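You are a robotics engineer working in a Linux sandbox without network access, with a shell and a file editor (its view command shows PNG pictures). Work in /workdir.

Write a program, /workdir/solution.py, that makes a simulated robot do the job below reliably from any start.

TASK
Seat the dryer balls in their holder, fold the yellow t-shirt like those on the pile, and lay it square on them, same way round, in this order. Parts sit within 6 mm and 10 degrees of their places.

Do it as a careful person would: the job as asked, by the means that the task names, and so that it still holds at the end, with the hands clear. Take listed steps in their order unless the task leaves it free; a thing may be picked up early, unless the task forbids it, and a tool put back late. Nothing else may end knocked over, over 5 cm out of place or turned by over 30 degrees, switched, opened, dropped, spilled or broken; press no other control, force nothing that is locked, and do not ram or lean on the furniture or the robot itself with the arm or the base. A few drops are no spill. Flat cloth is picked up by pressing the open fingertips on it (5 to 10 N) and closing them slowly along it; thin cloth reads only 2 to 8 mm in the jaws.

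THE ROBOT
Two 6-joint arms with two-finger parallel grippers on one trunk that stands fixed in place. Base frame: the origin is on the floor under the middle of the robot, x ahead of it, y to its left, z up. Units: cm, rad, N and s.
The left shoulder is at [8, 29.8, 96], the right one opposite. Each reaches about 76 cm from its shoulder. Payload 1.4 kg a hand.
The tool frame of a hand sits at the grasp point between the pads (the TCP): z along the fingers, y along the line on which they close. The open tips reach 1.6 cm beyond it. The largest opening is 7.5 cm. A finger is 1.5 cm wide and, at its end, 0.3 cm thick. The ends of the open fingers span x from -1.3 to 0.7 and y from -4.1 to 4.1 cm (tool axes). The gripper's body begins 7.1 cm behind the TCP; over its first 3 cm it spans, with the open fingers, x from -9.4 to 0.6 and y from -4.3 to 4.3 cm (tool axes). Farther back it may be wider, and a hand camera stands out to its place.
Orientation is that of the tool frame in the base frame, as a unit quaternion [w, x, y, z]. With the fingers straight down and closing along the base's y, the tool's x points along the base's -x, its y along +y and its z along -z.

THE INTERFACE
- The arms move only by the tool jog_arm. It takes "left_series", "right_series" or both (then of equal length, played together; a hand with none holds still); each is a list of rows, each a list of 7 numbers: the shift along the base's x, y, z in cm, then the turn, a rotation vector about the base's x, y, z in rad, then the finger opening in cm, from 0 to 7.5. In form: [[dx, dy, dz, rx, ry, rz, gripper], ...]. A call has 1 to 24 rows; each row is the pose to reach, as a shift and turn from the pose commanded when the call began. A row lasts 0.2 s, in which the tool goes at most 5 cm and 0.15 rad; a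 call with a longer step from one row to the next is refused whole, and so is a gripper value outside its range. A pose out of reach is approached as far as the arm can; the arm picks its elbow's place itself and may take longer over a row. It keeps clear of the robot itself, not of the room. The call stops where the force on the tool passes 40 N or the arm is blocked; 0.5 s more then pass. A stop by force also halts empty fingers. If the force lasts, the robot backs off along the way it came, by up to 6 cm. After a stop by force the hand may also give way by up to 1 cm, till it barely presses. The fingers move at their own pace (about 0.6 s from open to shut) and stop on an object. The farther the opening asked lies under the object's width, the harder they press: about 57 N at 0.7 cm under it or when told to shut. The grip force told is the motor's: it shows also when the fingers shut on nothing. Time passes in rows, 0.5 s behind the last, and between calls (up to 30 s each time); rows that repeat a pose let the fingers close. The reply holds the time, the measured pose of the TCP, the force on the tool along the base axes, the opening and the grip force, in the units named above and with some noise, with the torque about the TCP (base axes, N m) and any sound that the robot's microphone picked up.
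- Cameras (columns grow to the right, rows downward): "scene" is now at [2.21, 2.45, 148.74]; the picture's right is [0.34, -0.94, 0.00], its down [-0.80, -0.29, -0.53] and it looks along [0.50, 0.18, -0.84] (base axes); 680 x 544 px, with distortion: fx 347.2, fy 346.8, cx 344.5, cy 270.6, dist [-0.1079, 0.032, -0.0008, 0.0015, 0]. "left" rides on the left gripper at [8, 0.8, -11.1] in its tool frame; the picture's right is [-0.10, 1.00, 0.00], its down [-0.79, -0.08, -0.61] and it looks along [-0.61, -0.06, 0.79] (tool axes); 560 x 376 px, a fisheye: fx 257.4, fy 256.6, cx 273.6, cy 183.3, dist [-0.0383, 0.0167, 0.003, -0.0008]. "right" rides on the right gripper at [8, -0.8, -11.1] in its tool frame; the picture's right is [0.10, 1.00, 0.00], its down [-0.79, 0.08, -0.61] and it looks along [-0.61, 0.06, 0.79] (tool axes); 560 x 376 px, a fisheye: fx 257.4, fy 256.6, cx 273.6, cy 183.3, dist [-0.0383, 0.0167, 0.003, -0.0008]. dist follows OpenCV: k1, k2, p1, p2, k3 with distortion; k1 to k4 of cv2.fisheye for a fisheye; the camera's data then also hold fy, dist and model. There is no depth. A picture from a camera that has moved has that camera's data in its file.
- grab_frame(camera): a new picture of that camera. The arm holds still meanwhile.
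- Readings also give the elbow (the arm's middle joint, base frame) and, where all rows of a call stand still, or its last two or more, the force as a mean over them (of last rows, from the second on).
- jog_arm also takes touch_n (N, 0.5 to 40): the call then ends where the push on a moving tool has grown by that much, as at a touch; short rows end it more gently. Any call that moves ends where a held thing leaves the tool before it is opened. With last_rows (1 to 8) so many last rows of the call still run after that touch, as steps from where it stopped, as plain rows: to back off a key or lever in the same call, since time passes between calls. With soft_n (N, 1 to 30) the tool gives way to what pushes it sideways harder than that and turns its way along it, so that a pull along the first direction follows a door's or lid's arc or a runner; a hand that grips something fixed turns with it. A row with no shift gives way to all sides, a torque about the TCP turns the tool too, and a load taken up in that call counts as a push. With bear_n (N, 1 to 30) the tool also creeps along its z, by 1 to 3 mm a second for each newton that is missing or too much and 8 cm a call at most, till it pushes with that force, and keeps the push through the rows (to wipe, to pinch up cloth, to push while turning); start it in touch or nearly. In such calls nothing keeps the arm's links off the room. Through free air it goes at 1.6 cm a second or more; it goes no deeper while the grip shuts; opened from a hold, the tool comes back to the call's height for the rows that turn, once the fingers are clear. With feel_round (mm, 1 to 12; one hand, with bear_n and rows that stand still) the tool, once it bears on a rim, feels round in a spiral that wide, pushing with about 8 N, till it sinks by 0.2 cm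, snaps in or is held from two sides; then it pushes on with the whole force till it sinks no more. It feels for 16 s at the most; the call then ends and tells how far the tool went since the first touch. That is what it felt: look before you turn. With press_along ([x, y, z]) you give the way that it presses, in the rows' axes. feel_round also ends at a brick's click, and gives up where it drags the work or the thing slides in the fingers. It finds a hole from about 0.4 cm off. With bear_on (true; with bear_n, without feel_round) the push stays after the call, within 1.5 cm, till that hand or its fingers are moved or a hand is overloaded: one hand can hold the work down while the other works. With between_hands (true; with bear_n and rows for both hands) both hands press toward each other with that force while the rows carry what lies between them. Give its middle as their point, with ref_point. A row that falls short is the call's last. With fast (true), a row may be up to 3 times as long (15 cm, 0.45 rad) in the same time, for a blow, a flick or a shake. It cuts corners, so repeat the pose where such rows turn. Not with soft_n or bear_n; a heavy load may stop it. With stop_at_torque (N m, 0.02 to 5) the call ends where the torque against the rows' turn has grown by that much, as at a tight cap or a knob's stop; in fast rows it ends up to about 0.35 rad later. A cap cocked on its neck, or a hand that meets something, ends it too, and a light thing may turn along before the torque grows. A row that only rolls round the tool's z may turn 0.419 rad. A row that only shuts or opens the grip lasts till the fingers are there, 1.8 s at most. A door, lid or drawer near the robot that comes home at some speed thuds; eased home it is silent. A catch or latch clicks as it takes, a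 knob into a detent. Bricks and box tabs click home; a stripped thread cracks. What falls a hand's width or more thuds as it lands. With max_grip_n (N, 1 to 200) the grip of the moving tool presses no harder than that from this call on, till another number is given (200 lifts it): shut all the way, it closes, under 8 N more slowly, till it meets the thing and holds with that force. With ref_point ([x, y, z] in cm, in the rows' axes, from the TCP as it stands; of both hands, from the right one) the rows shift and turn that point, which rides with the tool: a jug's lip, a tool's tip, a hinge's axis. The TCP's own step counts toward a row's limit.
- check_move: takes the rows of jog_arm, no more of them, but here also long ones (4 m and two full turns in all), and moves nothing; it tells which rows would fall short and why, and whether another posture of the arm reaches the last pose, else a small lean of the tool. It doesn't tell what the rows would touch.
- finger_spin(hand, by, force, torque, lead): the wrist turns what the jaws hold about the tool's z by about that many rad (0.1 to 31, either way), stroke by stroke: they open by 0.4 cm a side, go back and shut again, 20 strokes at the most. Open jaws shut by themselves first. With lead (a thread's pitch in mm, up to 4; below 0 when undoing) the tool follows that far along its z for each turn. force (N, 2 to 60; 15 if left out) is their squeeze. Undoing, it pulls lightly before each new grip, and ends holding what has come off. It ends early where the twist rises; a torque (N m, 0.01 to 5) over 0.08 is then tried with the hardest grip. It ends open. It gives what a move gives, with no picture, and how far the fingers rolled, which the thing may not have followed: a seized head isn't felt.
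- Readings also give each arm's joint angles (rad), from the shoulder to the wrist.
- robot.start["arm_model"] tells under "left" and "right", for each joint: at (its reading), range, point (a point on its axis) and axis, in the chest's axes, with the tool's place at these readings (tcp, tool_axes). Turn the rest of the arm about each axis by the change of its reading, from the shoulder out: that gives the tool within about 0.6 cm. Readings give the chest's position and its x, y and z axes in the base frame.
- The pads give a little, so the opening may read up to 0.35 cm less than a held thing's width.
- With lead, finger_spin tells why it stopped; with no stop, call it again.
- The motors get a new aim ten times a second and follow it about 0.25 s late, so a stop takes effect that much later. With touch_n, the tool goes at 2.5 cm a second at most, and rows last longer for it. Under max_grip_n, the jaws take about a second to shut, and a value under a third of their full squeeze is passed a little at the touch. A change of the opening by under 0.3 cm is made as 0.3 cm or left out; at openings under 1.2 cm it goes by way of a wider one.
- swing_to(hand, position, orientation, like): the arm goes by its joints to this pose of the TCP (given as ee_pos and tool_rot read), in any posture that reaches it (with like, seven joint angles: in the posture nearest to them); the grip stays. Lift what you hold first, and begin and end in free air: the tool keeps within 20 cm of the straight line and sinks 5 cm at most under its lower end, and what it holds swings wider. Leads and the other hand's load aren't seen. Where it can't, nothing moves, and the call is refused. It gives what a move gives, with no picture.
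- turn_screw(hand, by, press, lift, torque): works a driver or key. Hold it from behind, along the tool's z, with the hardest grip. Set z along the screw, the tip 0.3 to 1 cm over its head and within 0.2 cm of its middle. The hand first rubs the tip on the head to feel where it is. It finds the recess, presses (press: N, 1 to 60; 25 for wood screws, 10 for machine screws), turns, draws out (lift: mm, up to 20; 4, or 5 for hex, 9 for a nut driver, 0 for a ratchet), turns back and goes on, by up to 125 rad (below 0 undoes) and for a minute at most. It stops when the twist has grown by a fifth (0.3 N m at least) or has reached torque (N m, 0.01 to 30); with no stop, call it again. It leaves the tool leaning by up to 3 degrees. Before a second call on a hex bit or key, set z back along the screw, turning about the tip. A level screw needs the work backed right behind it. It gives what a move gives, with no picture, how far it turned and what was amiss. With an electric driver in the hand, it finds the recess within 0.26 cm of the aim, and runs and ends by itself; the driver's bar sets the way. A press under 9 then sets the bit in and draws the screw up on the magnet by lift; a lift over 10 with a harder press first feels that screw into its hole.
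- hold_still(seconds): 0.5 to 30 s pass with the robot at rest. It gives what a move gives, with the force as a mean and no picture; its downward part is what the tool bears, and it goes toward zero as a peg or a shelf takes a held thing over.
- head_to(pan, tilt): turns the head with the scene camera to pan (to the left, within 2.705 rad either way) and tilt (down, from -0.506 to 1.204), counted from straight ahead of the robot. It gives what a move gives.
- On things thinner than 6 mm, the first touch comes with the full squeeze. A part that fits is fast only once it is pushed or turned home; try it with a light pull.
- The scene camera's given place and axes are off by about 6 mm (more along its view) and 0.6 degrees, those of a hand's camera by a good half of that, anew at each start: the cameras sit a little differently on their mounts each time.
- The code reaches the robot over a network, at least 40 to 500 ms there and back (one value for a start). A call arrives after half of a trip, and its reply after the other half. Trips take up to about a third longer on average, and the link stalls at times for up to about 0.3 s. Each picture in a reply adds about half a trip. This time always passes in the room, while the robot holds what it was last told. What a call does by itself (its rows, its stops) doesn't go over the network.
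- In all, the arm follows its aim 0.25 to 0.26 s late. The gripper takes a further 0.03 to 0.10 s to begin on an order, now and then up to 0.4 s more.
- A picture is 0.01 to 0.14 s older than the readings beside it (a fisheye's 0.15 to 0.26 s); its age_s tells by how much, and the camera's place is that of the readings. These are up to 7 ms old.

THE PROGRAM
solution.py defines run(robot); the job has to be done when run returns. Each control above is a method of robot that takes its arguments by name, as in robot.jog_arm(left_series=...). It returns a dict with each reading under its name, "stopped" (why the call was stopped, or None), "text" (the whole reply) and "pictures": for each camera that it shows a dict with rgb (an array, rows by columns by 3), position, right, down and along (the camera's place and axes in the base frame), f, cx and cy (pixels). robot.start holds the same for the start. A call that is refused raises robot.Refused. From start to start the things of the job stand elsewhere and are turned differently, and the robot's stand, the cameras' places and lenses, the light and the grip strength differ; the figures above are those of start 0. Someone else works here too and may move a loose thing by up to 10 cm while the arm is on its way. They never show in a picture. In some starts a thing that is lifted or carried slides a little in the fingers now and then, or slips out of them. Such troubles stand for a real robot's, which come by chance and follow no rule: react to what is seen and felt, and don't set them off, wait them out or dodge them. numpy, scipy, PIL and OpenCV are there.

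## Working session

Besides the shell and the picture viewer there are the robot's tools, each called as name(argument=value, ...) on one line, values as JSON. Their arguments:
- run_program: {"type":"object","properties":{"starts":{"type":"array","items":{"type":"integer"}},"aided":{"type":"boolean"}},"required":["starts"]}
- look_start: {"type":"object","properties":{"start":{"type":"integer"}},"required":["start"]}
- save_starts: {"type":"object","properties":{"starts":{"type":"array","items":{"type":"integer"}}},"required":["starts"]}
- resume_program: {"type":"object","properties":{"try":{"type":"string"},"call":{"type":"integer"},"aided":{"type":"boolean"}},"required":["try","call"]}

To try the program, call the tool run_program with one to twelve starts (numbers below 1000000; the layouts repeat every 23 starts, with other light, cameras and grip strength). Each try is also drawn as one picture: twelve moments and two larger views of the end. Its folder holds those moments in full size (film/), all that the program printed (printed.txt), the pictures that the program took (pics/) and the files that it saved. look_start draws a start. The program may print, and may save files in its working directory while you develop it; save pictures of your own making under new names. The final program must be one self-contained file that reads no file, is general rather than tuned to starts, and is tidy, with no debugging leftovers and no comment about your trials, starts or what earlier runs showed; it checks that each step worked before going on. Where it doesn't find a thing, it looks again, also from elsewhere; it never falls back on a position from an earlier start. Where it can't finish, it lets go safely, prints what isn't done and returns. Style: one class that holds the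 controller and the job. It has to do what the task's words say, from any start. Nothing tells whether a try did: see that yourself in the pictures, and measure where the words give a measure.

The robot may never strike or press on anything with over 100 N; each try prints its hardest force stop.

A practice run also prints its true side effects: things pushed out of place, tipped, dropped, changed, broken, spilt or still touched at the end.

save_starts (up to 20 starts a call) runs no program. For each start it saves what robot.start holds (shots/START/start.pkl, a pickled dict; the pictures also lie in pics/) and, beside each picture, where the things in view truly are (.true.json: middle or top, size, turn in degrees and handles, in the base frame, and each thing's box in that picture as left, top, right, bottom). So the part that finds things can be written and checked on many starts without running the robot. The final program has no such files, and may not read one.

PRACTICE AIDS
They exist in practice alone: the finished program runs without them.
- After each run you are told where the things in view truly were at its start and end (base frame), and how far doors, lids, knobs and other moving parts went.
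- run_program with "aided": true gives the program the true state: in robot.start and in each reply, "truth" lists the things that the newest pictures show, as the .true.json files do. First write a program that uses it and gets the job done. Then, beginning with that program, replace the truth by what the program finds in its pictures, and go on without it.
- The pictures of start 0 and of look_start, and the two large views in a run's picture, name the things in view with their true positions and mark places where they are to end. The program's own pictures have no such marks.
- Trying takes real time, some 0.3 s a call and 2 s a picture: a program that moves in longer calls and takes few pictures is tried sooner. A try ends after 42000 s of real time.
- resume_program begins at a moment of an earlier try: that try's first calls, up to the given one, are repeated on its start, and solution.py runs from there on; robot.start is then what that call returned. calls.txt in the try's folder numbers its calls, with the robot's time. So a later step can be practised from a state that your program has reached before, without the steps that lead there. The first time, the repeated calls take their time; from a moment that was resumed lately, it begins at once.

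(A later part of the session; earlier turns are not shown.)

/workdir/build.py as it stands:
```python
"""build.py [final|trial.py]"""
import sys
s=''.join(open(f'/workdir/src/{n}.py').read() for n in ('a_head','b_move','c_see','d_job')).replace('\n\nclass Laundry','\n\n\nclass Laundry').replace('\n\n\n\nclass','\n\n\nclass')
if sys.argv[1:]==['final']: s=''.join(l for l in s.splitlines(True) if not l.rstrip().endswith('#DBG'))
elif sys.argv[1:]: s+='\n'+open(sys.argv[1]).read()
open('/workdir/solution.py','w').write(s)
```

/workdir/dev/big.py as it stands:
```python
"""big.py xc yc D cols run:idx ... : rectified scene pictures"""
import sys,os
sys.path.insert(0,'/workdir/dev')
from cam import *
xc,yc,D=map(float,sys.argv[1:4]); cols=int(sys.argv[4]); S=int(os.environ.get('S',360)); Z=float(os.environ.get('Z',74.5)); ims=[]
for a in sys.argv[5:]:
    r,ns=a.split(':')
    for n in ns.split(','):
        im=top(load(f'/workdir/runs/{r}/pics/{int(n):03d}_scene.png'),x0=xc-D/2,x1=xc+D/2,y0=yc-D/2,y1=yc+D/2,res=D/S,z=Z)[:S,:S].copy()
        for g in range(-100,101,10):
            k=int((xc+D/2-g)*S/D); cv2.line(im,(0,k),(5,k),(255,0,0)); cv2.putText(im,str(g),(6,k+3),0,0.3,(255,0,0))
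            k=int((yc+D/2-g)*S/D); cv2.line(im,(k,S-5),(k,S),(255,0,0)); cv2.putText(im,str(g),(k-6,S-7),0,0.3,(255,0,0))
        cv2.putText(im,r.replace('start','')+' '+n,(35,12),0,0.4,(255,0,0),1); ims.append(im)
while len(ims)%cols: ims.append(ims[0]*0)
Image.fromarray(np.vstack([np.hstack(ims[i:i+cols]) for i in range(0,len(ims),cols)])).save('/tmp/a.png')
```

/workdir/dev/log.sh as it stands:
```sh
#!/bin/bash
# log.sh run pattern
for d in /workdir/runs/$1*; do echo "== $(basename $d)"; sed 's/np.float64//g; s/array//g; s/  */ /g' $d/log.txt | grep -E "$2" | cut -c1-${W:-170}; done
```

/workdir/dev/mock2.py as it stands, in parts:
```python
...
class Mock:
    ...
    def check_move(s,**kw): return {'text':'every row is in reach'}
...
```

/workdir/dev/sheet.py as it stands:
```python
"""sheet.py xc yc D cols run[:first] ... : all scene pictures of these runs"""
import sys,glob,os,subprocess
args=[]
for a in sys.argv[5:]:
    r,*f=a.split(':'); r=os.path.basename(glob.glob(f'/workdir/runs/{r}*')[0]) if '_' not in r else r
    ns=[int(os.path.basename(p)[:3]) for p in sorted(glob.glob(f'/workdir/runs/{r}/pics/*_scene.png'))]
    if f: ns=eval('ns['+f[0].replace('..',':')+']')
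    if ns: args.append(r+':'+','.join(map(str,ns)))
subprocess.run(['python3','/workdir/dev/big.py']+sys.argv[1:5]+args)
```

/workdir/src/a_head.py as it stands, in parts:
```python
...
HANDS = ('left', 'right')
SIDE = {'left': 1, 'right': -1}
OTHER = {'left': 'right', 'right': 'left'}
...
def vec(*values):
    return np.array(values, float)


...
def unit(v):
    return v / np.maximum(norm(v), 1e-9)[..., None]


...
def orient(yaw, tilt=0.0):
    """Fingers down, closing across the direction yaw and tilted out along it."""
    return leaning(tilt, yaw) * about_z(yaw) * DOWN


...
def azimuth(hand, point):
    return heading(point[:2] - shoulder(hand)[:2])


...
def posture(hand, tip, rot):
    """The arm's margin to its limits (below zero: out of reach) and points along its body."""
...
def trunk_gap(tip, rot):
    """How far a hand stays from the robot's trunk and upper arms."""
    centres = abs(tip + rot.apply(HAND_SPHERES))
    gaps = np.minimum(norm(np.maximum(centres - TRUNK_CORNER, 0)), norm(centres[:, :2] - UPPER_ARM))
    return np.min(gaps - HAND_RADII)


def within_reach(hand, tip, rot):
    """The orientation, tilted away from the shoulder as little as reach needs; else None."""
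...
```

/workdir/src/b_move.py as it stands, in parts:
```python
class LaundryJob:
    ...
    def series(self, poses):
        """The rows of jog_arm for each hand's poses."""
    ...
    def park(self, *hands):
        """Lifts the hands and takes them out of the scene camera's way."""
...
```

resume_program(try="runs/015_start85", call=55, aided=true)

```text
start 85: the program ran to its end; ended at 203 s after 47 calls; force stops 0; side effects: none; picture: runs/038_start85/film.png
truly, at the start (base frame, cm): ball holder middle [49.9, 32.3, 75.0], turned 148.0 degrees; dryer ball middle [36.7, 14.5, 76.3], turned 28.0 degrees; dryer ball middle [55.5, 12.7, 76.3], turned 153.0 degrees; dryer ball middle [40.9, -21.6, 76.3], turned 107.0 degrees; yellow t-shirt middle [42.9, -7.6, 76.4], its own corners (two of the hem, then the upper outer ends) [[41.5, -5.2, 74.2], [37.8, -0.2, 74.3], [40.0, 0.4, 74.4], [47.9, -12.8, 74.1]], the middle of its top edge [45.1, 4.2, 74.2], 26% lying open
truly, at the end (base frame, cm): ball holder middle [49.9, 32.3, 75.0], turned 148.0 degrees; dryer ball middle [53.2, 37.7, 76.9], turned 112.0 degrees; dryer ball middle [49.7, 32.0, 77.1], turned -132.0 degrees; dryer ball middle [46.3, 26.8, 76.9], turned -125.0 degrees; yellow t-shirt middle [51.2, -7.3, 74.6], its own corners (two of the hem, then the upper outer ends) [[68.8, 8.2, 75.0], [70.2, -17.7, 75.5], [40.4, -23.7, 75.4], [44.4, 0.0, 75.4]], the middle of its top edge [33.5, -4.4, 74.2], 72% lying open; folded red t-shirt middle [47.6, -49.7, 77.0], turned -115.0 degrees; folded teal t-shirt middle [47.5, -50.7, 75.0], turned -118.0 degrees
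Done.
```

```bash
cd /workdir; W=330 dev/log.sh 038 '.'; ls runs/038_start85/pics | grep png | tr '\n' ' '; S=330 python3 dev/sheet.py 50 -3 56 5 038_start85
```

```text
== 038_start85
SURVEY 136.3 9 edge 26.2 holder [50. 31.9] 57.31 0.4 pile [ 45.8 -48.7] -24.75 0.91
LANE -4.0 gap 2.56 hem 68.0 edge 26.2 reach 66.19
LOOK 136.3 11 area 1093 [([47.5, -4.3, 74.4], [[66.2, 10.7, 75.1], [68.0, -16.8, 74.8], [39.2, -26.2, 75.3], [36.2, 15.6, 74.3]], [30.0, -5.8, 74.2])]
 axis [66.1 -3.4] 183.38 L 37.17 [(2, 13.8, 13.7), (8, 14.1, 13.6), (14, 14.4, 13.6), (20, 14.6, 14.1), (26, 20.8, 20.3), (31, 17.0, 17.5)]
 body [66.1 -3.2] 183.38 misfit 0.24 37.69
SIDE left left 1.44 11.86 6.04
SIDE left right 26.96 18.86 0.58
 stance [(-20, 36, 42), (54, 36, 36)] gap 1.87 cost 105.57
 shift left [ 0. -0.3] + [ 0.2 -0.3] n 121 cost 0.37
 touch left [64.5 8. 74.8] target [64. 8.3 73.7] goal [64.8 7.8] [-1.9, 0.7, 2.7]
 shift right [1.4 0.7] + [-1.8 0.7] n 270 cost 0.53
 touch right [40.3 15.9 76.5] target [39.5 14.8 74.5] goal [39.9 15.3] [-0.3, -1.3, 3.8]
 closed left 149.2 [65.4 7.4 74.8] [-2.0, 1.3, 4.8] 0.18
 closed right 149.2 [39.6 15.1 76.4] [-0.8, -0.4, 4.7] 0.0
 STOPPED 150.7 None [('right hand out of reach, approached as far as the arm can', 'row 4 (row 4: the arm would meet the other arm; short by 1.0 cm and 0.0 rad)')] [([39.2, 14.5, 77.3])]
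 STOPPED 151.5 None [('right hand out of reach, approached as far as the arm can', 'row 1 (row 1: the arm would meet the other arm; short by 4.7 cm and 0.0 rad)')] [([39.2, 14.6, 77.4])]
 shift right [1.4 0.7] + [-0.8 0.5] n 197 cost 0.5
 touch right [39.9 15.6 76.4] target [39.5 14.8 74.5] goal [40. 14.6] [-1.3, -4.0, 3.1]
 STOPPED 154.2 None [('right hand out of reach, approached as far as the arm can', 'row 1 (row 1: the arm would meet the other arm; short by 0.5 cm and 0.0 rad)')] [([39.4, 14.6, 76.9])]
 closed right 154.2 [39.4 14.6 76.9] [0.4, 1.0, -0.9] 3.2
 drawn False 157.0 [(([65.4, 1.9, 75.8]), 0.18, [0.6, 0.7, 0.2]), (([41.6, -3.3, 77.3]), 0.0, [-0.5, 0.3, 2.1])]
LOOK 163.7 268 area 1055 [([49.3, -3.9, 74.4], [[68.9, 6.8, 75.2], [68.5, -17.1, 74.8], [39.8, -25.4, 75.4], [41.2, 17.8, 74.2]], [31.6, -3.7, 74.2])]
 axis [67.4 -5.3] 177.27 L 36.68 [(2, 11.8, 12.3), (8, 13.1, 12.6), (14, 13.8, 12.9), (20, 18.5, 18.0), (26, 21.6, 21.2), (31, 17.4, 17.4)]
 body [67.3 -4. ] 179.77 misfit 0.41 37.12
SIDE left left 1.58 9.16 8.15
SIDE left right 25.47 19.72 -0.08
 refused, gap 0.76 cost 181.48 right hand would fall short: row 5 (row 5: the arm would meet the other arm; short by 2.5 cm and 0.0 rad; another posture of the arm reaches the last pose)
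 stance [(-53, 43, 48), (52, 43, 43)] gap 1.71 cost 196.88
 shift left [ 0. -0.3] + [ 1.5 -0.2] n 48 cost 0.23
 touch left [66.2 4.8 74.9] target [65.8 4.9 73.9] goal [67.7 4.2] [-1.4, 0.6, 1.4]
 shift right [1.4 0.7] + [-0.8 1.7] n 231 cost 0.58
 touch right [44.3 17.9 76.9] target [43.3 16.6 74.7] goal [43.7 17. ] [0.0, 0.0, 3.9]
 closed left 177.7 [67.9 3.8 74.8] [-3.3, 0.6, 4.3] 0.16
 closed right 177.7 [43.5 16.6 76.8] [1.8, 1.9, 2.8] 0.18
 drawn True 180.7 [(([67.7, 3.1, 75.2]), 0.16, [-5.3, 1.3, 1.1]), (([44.5, -2. , 77.1]), 0.18, [0.6, 0.7, 1.5])]
LOOK 187.4 507 area 799 [([49.9, -5.8, 74.6], [[69.0, 6.9, 74.8], [68.4, -17.9, 74.8], [38.9, -23.9, 75.3], [43.5, 1.8, 75.4]], [32.4, -1.6, 74.2])]
 axis [67.8 -6.6] 172.74 L 36.41 [(2, 12.2, 11.7), (8, 8.9, 12.1), (14, 8.6, 12.4), (20, 7.6, 17.4), (26, 6.9, 20.8), (31, 6.0, 16.4)]
 body [68. -4.8] 175.24 misfit 0.59 37.12
 axis [67.8 -6.6] 172.74 L 36.41 [(2, 12.2, 11.7), (8, 8.9, 12.1), (14, 8.6, 12.4), (20, 7.6, 17.4), (26, 6.9, 20.8), (31, 6.0, 16.4)]
 body [68.1 -4.8] 174.74 misfit 0.26 37.12
SIDE right right 1.43 11.75 6.13
SIDE right left 27.0 19.41 0.16
 stance [(13, 36, 42), (-57, 36, 36)] gap 0.55 cost 125.5
 shift right [1.4 0.7] + [ 2.2 -0.8] n 115 cost 0.29
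 touch right [ 67.7 -15.4 75.9] target [ 67. -15.7 74.5] goal [ 69.8 -16.4] [0.0, 0.2, 3.0]
 shift left [ 0. -0.3] + [ 0.2 -1.4] n 167 cost 0.38
 touch left [ 39.8 -22.5 75.2] target [ 39.4 -22. 74.5] goal [ 40. -23.9] [-1.2, -0.7, 1.5]
 closed right 198.8 [ 69.9 -16.2 75.8] [-1.6, -0.4, 3.8] 0.22
 closed left 198.8 [ 40.7 -24.4 75.2] [0.8, 1.2, 4.7] 0.28
 STOPPED 199.8 None [('left hand out of reach, approached as far as the arm can', 'row 2 (row 2: the arm would meet the other arm; short by 1.7 cm and 0.0 rad)')] [([ 70. , -15.9, 76.7]), ([ 39.8, -22. , 75.3])]
 drawn True 199.8 [(([ 70. , -15.9, 76.7]), 0.22, [-6.3, -1.7, 1.1]), (([ 39.8, -22. , 75.3]), 0.28, [-0.9, 1.7, 0.7])]
 STOPPED 201.5 None [('left hand out of reach, approached as far as the arm can', 'row 4 (row 4: the arm would meet the other arm; short by 1.9 cm and 0.0 rad)'), ('right hand out of reach, approached as far as the arm can', 'row 4 (row 4: the arm would meet the other arm; short by 0.3 cm and 0.0 rad)')] [([ 39.7, -21.6, 75.3]),
 STOPPED 202.3 None [('left hand out of reach, approached as far as the arm can', 'row 1 (row 1: the arm would meet the other arm; short by 2.0 cm and 0.0 rad)')] [([ 39.8, -21.8, 77.5]), ([ 69.5, -15.3, 79. ])]
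LOOK 202.3 654 area 357 [([51.2, -7.3, 74.6], [[68.8, 8.2, 75.0], [70.2, -17.7, 75.5], [40.4, -23.7, 75.4], [44.4, 0.0, 75.4]], [33.5, -4.4, 74.2])]
 axis [69.9 -6. ] 168.47 L 19.55 [(2, 10.3, 13.4), (8, 10.0, 14.9), (14, 6.5, 8.7), (20, 4.7, 0.0), (26, 0.0, 0.0), (31, 0.0, 0.0)]
 body [69.5 -5. ] 179.97 misfit 0.79 37.12
 axis [69.9 -6. ] 168.47 L 19.55 [(2, 10.3, 13.4), (8, 10.0, 14.9), (14, 6.5, 8.7), (20, 4.7, 0.0), (26, 0.0, 0.0), (31, 0.0, 0.0)]
HALF left 19.55 pull 10.91 17.78 -3.55
HALF right 19.55 pull 10.91 17.78 -3.55
 NO STANCE [([53.2, 0.7, 74. ]), ([54.6, 1.7, 74. ])]
LOOK 202.3 657 area 353 [([51.2, -7.3, 74.6], [[68.8, 8.2, 75.0], [70.2, -17.7, 75.5], [40.4, -23.7, 75.4], [44.4, 0.0, 75.4]], [33.5, -4.4, 74.2])]
 packet [62.3 -6.7] 14.0 L 18.77 W 24.16 fill 0.78
079_scene.png 081_scene.png 082_scene.png 088_left.png 089_right.png 095_right.png 098_scene.png 101_scene.png 108_left.png 109_right.png 112_scene.png 115_scene.png 119_right.png 120_left.png 124_scene.png 127_scene.png 128_scene.png 
```

View /tmp/a.png

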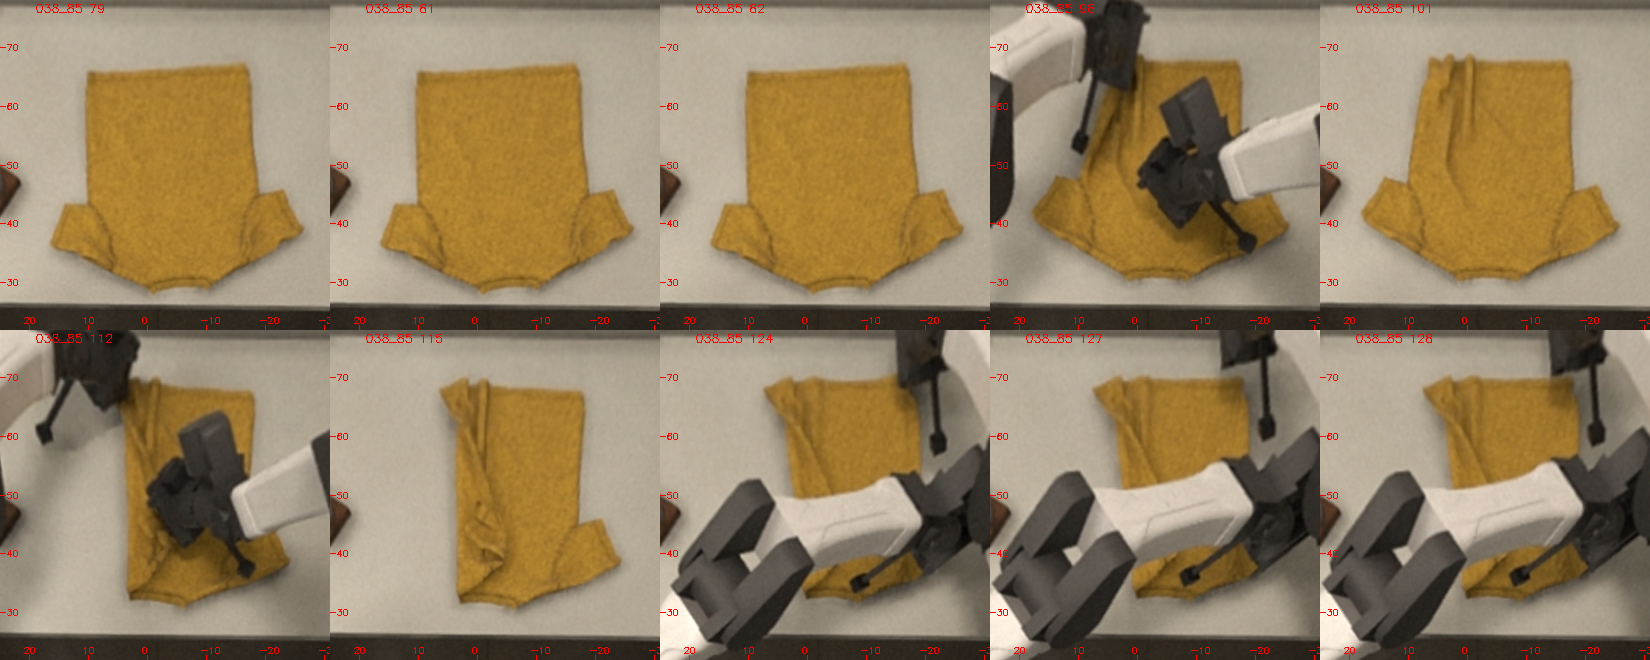

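```bash
cd /workdir; cat > dev/t5.py <<'E'
def trial(job, steps):
    import json
    job.park(*HANDS)
    rng=np.random.default_rng(int(os.getcwd().split('start')[-1])); out=open('probe.jsonl','w'); n=0
    while n<400 and time.time()-job.t0<200:
        s=rng.choice([1,-1]); same='left' if s==1 else 'right'; hem=rng.uniform(55,68); lane=rng.uniform(-9,9)
        B=rng.random()<0.2
        if B: lane=-s*rng.uniform(4,18)
        far=OTHER[same] if B else same; nr=OTHER[far]
        pf=vec(hem-1.5,lane+s*rng.choice([11.8,11.8,6]),74+rng.choice([-1,0,3])); pn=vec(hem-rng.uniform(24,33),lane+s*(rng.uniform(8,20) if not B else rng.uniform(-2,12)),74+rng.choice([0,3,8]))
        d=unit(np.array([(0,0,1),(0,s*(-1 if B else 1),0),(1,0,0),(0.3,s*(-0.5 if B else 0.5),1)][rng.integers(4)],float))
        rf=within_reach(far,pf,orient(azimuth(far,pf)+rng.uniform(-35,35),rng.choice([0,rng.uniform(0,43)])))
        ks=np.arange(-6,12.0)*1.0; T=[pn+d*k for k in ks]
        rn=orient(azimuth(nr,pn)+rng.uniform(-70,70),rng.uniform(0,45))
        ok=[posture(nr,t,rn)[0]>0.02 and trunk_gap(t,rn)>1 for t in T]
        if rf is None or not ok[0]: continue
        T=T[:np.argmin(ok+[False])]
        if len(T)<9: continue
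        P={far:[(vec(40,32*SIDE[far],92),orient(0,10),3.5)]+[(pf,rf,3.5)]*len(T),nr:[(vec(30,28*SIDE[nr],90),orient(0,10),3.5)]+[(t,rn,3.5) for t in T]}
        rec=dict(far=far,pf=pf.tolist(),rf=rf.as_quat().tolist(),T=np.array(T).tolist(),rn=rn.as_quat().tolist())
        rec['t']=job.robot.check_move(**job.series(P))['text']
        out.write(json.dumps(rec)+'\n'); out.flush(); n+=1
    return []
E
python3 build.py dev/t5.py
```

```text
(no output)
```

run_program(starts=[0,1,2,3,4,5,6,7], aided=true)

```text
start 0: the program ran to its end; ended at 44 s after 163 calls; force stops 0; side effects: none; picture: runs/039_start0/film.png
truly, at the start (base frame, cm): ball holder middle [43.7, 38.6, 75.0], turned -175.0 degrees; dryer ball middle [56.1, 23.4, 76.3], turned 77.0 degrees; dryer ball middle [56.7, 31.7, 76.3], turned 122.0 degrees; dryer ball middle [39.9, -7.6, 76.3], turned 85.0 degrees; yellow t-shirt middle [54.4, -0.3, 76.4], its own corners (two of the hem, then the upper outer ends) [[53.0, 2.1, 74.2], [49.4, 7.1, 74.3], [51.6, 7.7, 74.4], [59.3, -5.5, 74.1]], the middle of its top edge [56.6, 11.5, 74.2], 26% lying open; folded red t-shirt middle [59.0, -22.0, 77.0], turned -113.0 degrees; folded teal t-shirt middle [58.9, -22.9, 75.0], turned -116.0 degrees
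truly, at the end (base frame, cm): ball holder middle [43.7, 38.6, 75.0], turned -175.0 degrees; dryer ball middle [56.1, 23.4, 76.3], turned 77.0 degrees; dryer ball middle [56.7, 31.7, 76.3], turned 122.0 degrees; dryer ball middle [39.9, -7.6, 76.3], turned 85.0 degrees; yellow t-shirt middle [54.4, -0.3, 76.4], its own corners (two of the hem, then the upper outer ends) [[53.0, 2.1, 74.2], [49.4, 7.1, 74.3], [51.6, 7.7, 74.4], [59.3, -5.5, 74.1]], the middle of its top edge [56.6, 11.5, 74.2], 26% lying open
Done.

start 1: the program ran to its end; ended at 30 s after 216 calls; force stops 0; side effects: none; picture: runs/039_start1/film.png
truly, at the start (base frame, cm): ball holder middle [52.7, 18.2, 75.0], turned -144.0 degrees; dryer ball middle [51.1, -11.4, 76.3], turned -2.0 degrees; dryer ball middle [35.4, -5.5, 76.3], turned -89.0 degrees; dryer ball middle [41.3, -13.4, 76.3], turned -111.0 degrees; yellow t-shirt middle [52.0, -30.7, 76.4], its own corners (two of the hem, then the upper outer ends) [[49.7, -29.1, 74.2], [44.4, -26.0, 74.3], [46.2, -24.6, 74.4], [58.6, -33.5, 74.1]], the middle of its top edge [49.2, -19.0, 74.2], 26% lying open
truly, at the end (base frame, cm): ball holder middle [52.7, 18.2, 75.0], turned -144.0 degrees; dryer ball middle [51.1, -11.4, 76.3], turned -2.0 degrees; dryer ball middle [35.4, -5.5, 76.3], turned -89.0 degrees; dryer ball middle [41.3, -13.4, 76.3], turned -111.0 degrees; yellow t-shirt middle [52.0, -30.7, 76.4], its own corners (two of the hem, then the upper outer ends) [[49.7, -29.1, 74.2], [44.4, -26.0, 74.3], [46.2, -24.6, 74.4], [58.6, -33.5, 74.1]], the middle of its top edge [49.2, -19.0, 74.2], 26% lying open
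Done.

start 2: the program ran to its end; ended at 26 s after 249 calls; force stops 0; side effects: none; picture: runs/039_start2/film.png
truly, at the start (base frame, cm): ball holder middle [49.6, 23.3, 75.0], turned -36.0 degrees; dryer ball middle [50.0, -5.3, 76.3], turned 62.0 degrees; dryer ball middle [37.8, 4.1, 76.3], turned 170.0 degrees; dryer ball middle [41.6, -15.1, 76.3], turned 166.0 degrees; yellow t-shirt middle [57.6, -24.0, 76.4], its own corners (two of the hem, then the upper outer ends) [[56.2, -21.6, 74.2], [52.6, -16.6, 74.3], [54.8, -16.0, 74.4], [62.5, -29.3, 74.1]], the middle of its top edge [60.0, -12.3, 74.2], 26% lying open
truly, at the end (base frame, cm): ball holder middle [49.6, 23.3, 75.0], turned -36.0 degrees; dryer ball middle [50.0, -5.3, 76.3], turned 62.0 degrees; dryer ball middle [37.8, 4.1, 76.3], turned 170.0 degrees; dryer ball middle [41.6, -15.1, 76.3], turned 166.0 degrees; yellow t-shirt middle [57.6, -24.0, 76.4], its own corners (two of the hem, then the upper outer ends) [[56.2, -21.6, 74.2], [52.6, -16.6, 74.3], [54.8, -16.0, 74.4], [62.5, -29.3, 74.1]], the middle of its top edge [60.0, -12.3, 74.2], 26% lying open
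Done.

start 3: the program ran to its end; ended at 24 s after 242 calls; force stops 0; side effects: none; picture: runs/039_start3/film.png
truly, at the start (base frame, cm): ball holder middle [53.6, 25.4, 75.0], turned -124.0 degrees; dryer ball middle [59.9, 0.9, 76.3], turned -140.0 degrees; dryer ball middle [50.2, 3.8, 76.3], turned 8.0 degrees; dryer ball middle [45.0, -27.5, 76.3], turned 131.0 degrees; yellow t-shirt middle [52.9, -17.7, 76.4], its own corners (two of the hem, then the upper outer ends) [[51.9, -15.1, 74.2], [49.2, -9.5, 74.3], [51.4, -9.3, 74.4], [56.9, -23.6, 74.1]], the middle of its top edge [57.1, -6.4, 74.2], 26% lying open
truly, at the end (base frame, cm): ball holder middle [53.6, 25.4, 75.0], turned -124.0 degrees; dryer ball middle [59.9, 0.9, 76.3], turned -140.0 degrees; dryer ball middle [50.2, 3.8, 76.3], turned 8.0 degrees; dryer ball middle [45.0, -27.5, 76.3], turned 131.0 degrees; yellow t-shirt middle [52.9, -17.7, 76.4], its own corners (two of the hem, then the upper outer ends) [[51.9, -15.1, 74.2], [49.2, -9.5, 74.3], [51.4, -9.3, 74.4], [56.9, -23.6, 74.1]], the middle of its top edge [57.1, -6.4, 74.2], 26% lying open; folded red t-shirt middle [51.2, -54.6, 77.0], turned -96.0 degrees; folded teal t-shirt middle [51.6, -55.4, 75.0], turned -99.0 degrees
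Done.

start 4: the program ran to its end; ended at 32 s after 215 calls; force stops 0; side effects: none; picture: runs/039_start4/film.png
truly, at the start (base frame, cm): ball holder middle [47.6, 15.2, 75.0], turned 102.0 degrees; dryer ball middle [42.4, 30.0, 76.3], turned -83.0 degrees; dryer ball middle [28.1, -3.8, 76.3], turned 72.0 degrees; dryer ball middle [45.6, -28.6, 76.3], turned 142.0 degrees; yellow t-shirt middle [42.8, -9.7, 76.4], its own corners (two of the hem, then the upper outer ends) [[41.2, -7.5, 74.2], [37.0, -2.9, 74.3], [39.2, -2.0, 74.4], [48.3, -14.3, 74.1]], the middle of its top edge [43.8, 2.3, 74.2], 26% lying open
truly, at the end (base frame, cm): ball holder middle [47.6, 15.2, 75.0], turned 102.0 degrees; dryer ball middle [42.4, 30.0, 76.3], turned -83.0 degrees; dryer ball middle [28.1, -3.8, 76.3], turned 72.0 degrees; dryer ball middle [45.6, -28.6, 76.3], turned 142.0 degrees; yellow t-shirt middle [42.8, -9.7, 76.4], its own corners (two of the hem, then the upper outer ends) [[41.2, -7.5, 74.2], [37.0, -2.9, 74.3], [39.2, -2.0, 74.4], [48.3, -14.3, 74.1]], the middle of its top edge [43.8, 2.3, 74.2], 26% lying open; folded red t-shirt middle [49.4, -55.9, 77.0], turned -53.0 degrees; folded teal t-shirt middle [50.0, -56.5, 75.0], turned -56.0 degrees
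Done.

start 5: the program ran to its end; ended at 53 s after 121 calls; force stops 0; side effects: none; picture: runs/039_start5/film.png
truly, at the start (base frame, cm): ball holder middle [57.2, 24.7, 75.0], turned 96.0 degrees; dryer ball middle [46.7, 12.0, 76.3], turned -124.0 degrees; dryer ball middle [53.5, 2.8, 76.3], turned -140.0 degrees; dryer ball middle [36.4, -16.6, 76.3], turned 177.0 degrees; yellow t-shirt middle [56.3, -19.5, 76.4], its own corners (two of the hem, then the upper outer ends) [[54.3, -17.6, 74.2], [49.4, -13.8, 74.3], [51.4, -12.6, 74.4], [62.5, -23.2, 74.1]], the middle of its top edge [55.2, -7.6, 74.2], 26% lying open
truly, at the end (base frame, cm): ball holder middle [57.2, 24.7, 75.0], turned 96.0 degrees; dryer ball middle [46.7, 12.0, 76.3], turned -124.0 degrees; dryer ball middle [53.5, 2.8, 76.3], turned -140.0 degrees; dryer ball middle [36.4, -16.6, 76.3], turned 177.0 degrees; yellow t-shirt middle [56.3, -19.5, 76.4], its own corners (two of the hem, then the upper outer ends) [[54.3, -17.6, 74.2], [49.4, -13.8, 74.3], [51.4, -12.6, 74.4], [62.5, -23.2, 74.1]], the middle of its top edge [55.2, -7.6, 74.2], 26% lying open
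Done.

start 6: the program ran to its end; ended at 46 s after 155 calls; force stops 0; side effects: none; picture: runs/039_start6/film.png
truly, at the start (base frame, cm): ball holder middle [43.5, 30.4, 75.0], turned -22.0 degrees; dryer ball middle [53.6, 14.6, 76.3], turned -42.0 degrees; dryer ball middle [37.3, 13.4, 76.3], turned -91.0 degrees; dryer ball middle [43.4, -32.1, 76.3], turned -60.0 degrees; yellow t-shirt middle [49.7, -7.2, 76.4], its own corners (two of the hem, then the upper outer ends) [[47.6, -5.4, 74.2], [42.7, -1.7, 74.3], [44.6, -0.4, 74.4], [56.0, -10.8, 74.1]], the middle of its top edge [48.4, 4.7, 74.2], 26% lying open
truly, at the end (base frame, cm): ball holder middle [43.5, 30.4, 75.0], turned -22.0 degrees; dryer ball middle [53.6, 14.6, 76.3], turned -42.0 degrees; dryer ball middle [37.3, 13.4, 76.3], turned -91.0 degrees; dryer ball middle [43.4, -32.1, 76.3], turned -60.0 degrees; yellow t-shirt middle [49.7, -7.2, 76.4], its own corners (two of the hem, then the upper outer ends) [[47.6, -5.4, 74.2], [42.7, -1.7, 74.3], [44.6, -0.4, 74.4], [56.0, -10.8, 74.1]], the middle of its top edge [48.4, 4.7, 74.2], 26% lying open; folded red t-shirt middle [54.7, -49.9, 77.0], turned -80.0 degrees
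Done.

start 7: the program ran to its end; ended at 32 s after 233 calls; force stops 0; side effects: none; picture: runs/039_start7/film.png
truly, at the start (base frame, cm): ball holder middle [38.6, 32.9, 75.0], turned -94.0 degrees; dryer ball middle [36.4, 8.0, 76.3], turned 66.0 degrees; dryer ball middle [26.4, -9.2, 76.3], turned 34.0 degrees; dryer ball middle [39.4, -36.5, 76.3], turned 66.0 degrees; yellow t-shirt middle [44.9, -20.0, 76.4], its own corners (two of the hem, then the upper outer ends) [[43.3, -17.8, 74.2], [39.2, -13.1, 74.3], [41.4, -12.4, 74.4], [50.3, -24.8, 74.1]], the middle of its top edge [46.1, -8.1, 74.2], 27% lying open
truly, at the end (base frame, cm): ball holder middle [38.6, 32.9, 75.0], turned -94.0 degrees; dryer ball middle [36.4, 8.0, 76.3], turned 66.0 degrees; dryer ball middle [26.4, -9.2, 76.3], turned 34.0 degrees; dryer ball middle [39.4, -36.5, 76.3], turned 66.0 degrees; yellow t-shirt middle [44.9, -20.0, 76.4], its own corners (two of the hem, then the upper outer ends) [[43.3, -17.8, 74.2], [39.2, -13.1, 74.3], [41.4, -12.4, 74.4], [50.3, -24.8, 74.1]], the middle of its top edge [46.1, -8.1, 74.2], 27% lying open; folded red t-shirt middle [44.1, -52.0, 77.0], turned -86.0 degrees; folded teal t-shirt middle [44.8, -52.6, 75.0], turned -89.0 degrees
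Done.
```

```bash
cd /workdir; ls; ls dev dev/sim; wc -l src/*; ls runs | tail -30
```

```text
build.py
dev
pics
runs
shots
solution.py
src
src_v1
src_v2
src_v3
start0
dev:
__pycache__
base.py
big.py
cam.py
core.py
data.py
e1.py
e10.py
e11.py
e12.py
e13.py
e14.py
e15.py
e16.py
e17.py
e2.py
e3.py
e4.py
e5.py
e6.py
e7.py
e8.py
e9.py
ed.py
f1.py
k1.py
lanes.py
layouts.py
lib.py
log.sh
m4.py
mock.py
mock2.py
mockall.sh
pinches.py
probe.py
probe2.py
roll.py
shadow.py
sheet.py
sim
stage.py
t1.py
t2.py
t3.py
t4.py
t5.py
tops.py
tv.py

dev/sim:
cal1.py
cal2.py
cloth.py
common.py
x1.py
x2.py
x3.py
x4.py
x5.py
x6.py
x7.py
x8.py
y1.py
y2.py
y3.py
y4.py
  252 src/a_head.py
  288 src/b_move.py
  351 src/c_see.py
  398 src/d_job.py
 1289 total
031_start8
031_start9
032_start2
032_start3
032_start4
033_start276
033_start280
033_start282
033_start284
033_start285
033_start286
033_start288
033_start289
033_start290
033_start292
033_start295
033_start297
034_start85
035_start85
036_start85
037_start85
038_start85
039_start0
039_start1
039_start2
039_start3
039_start4
039_start5
039_start6
039_start7
```

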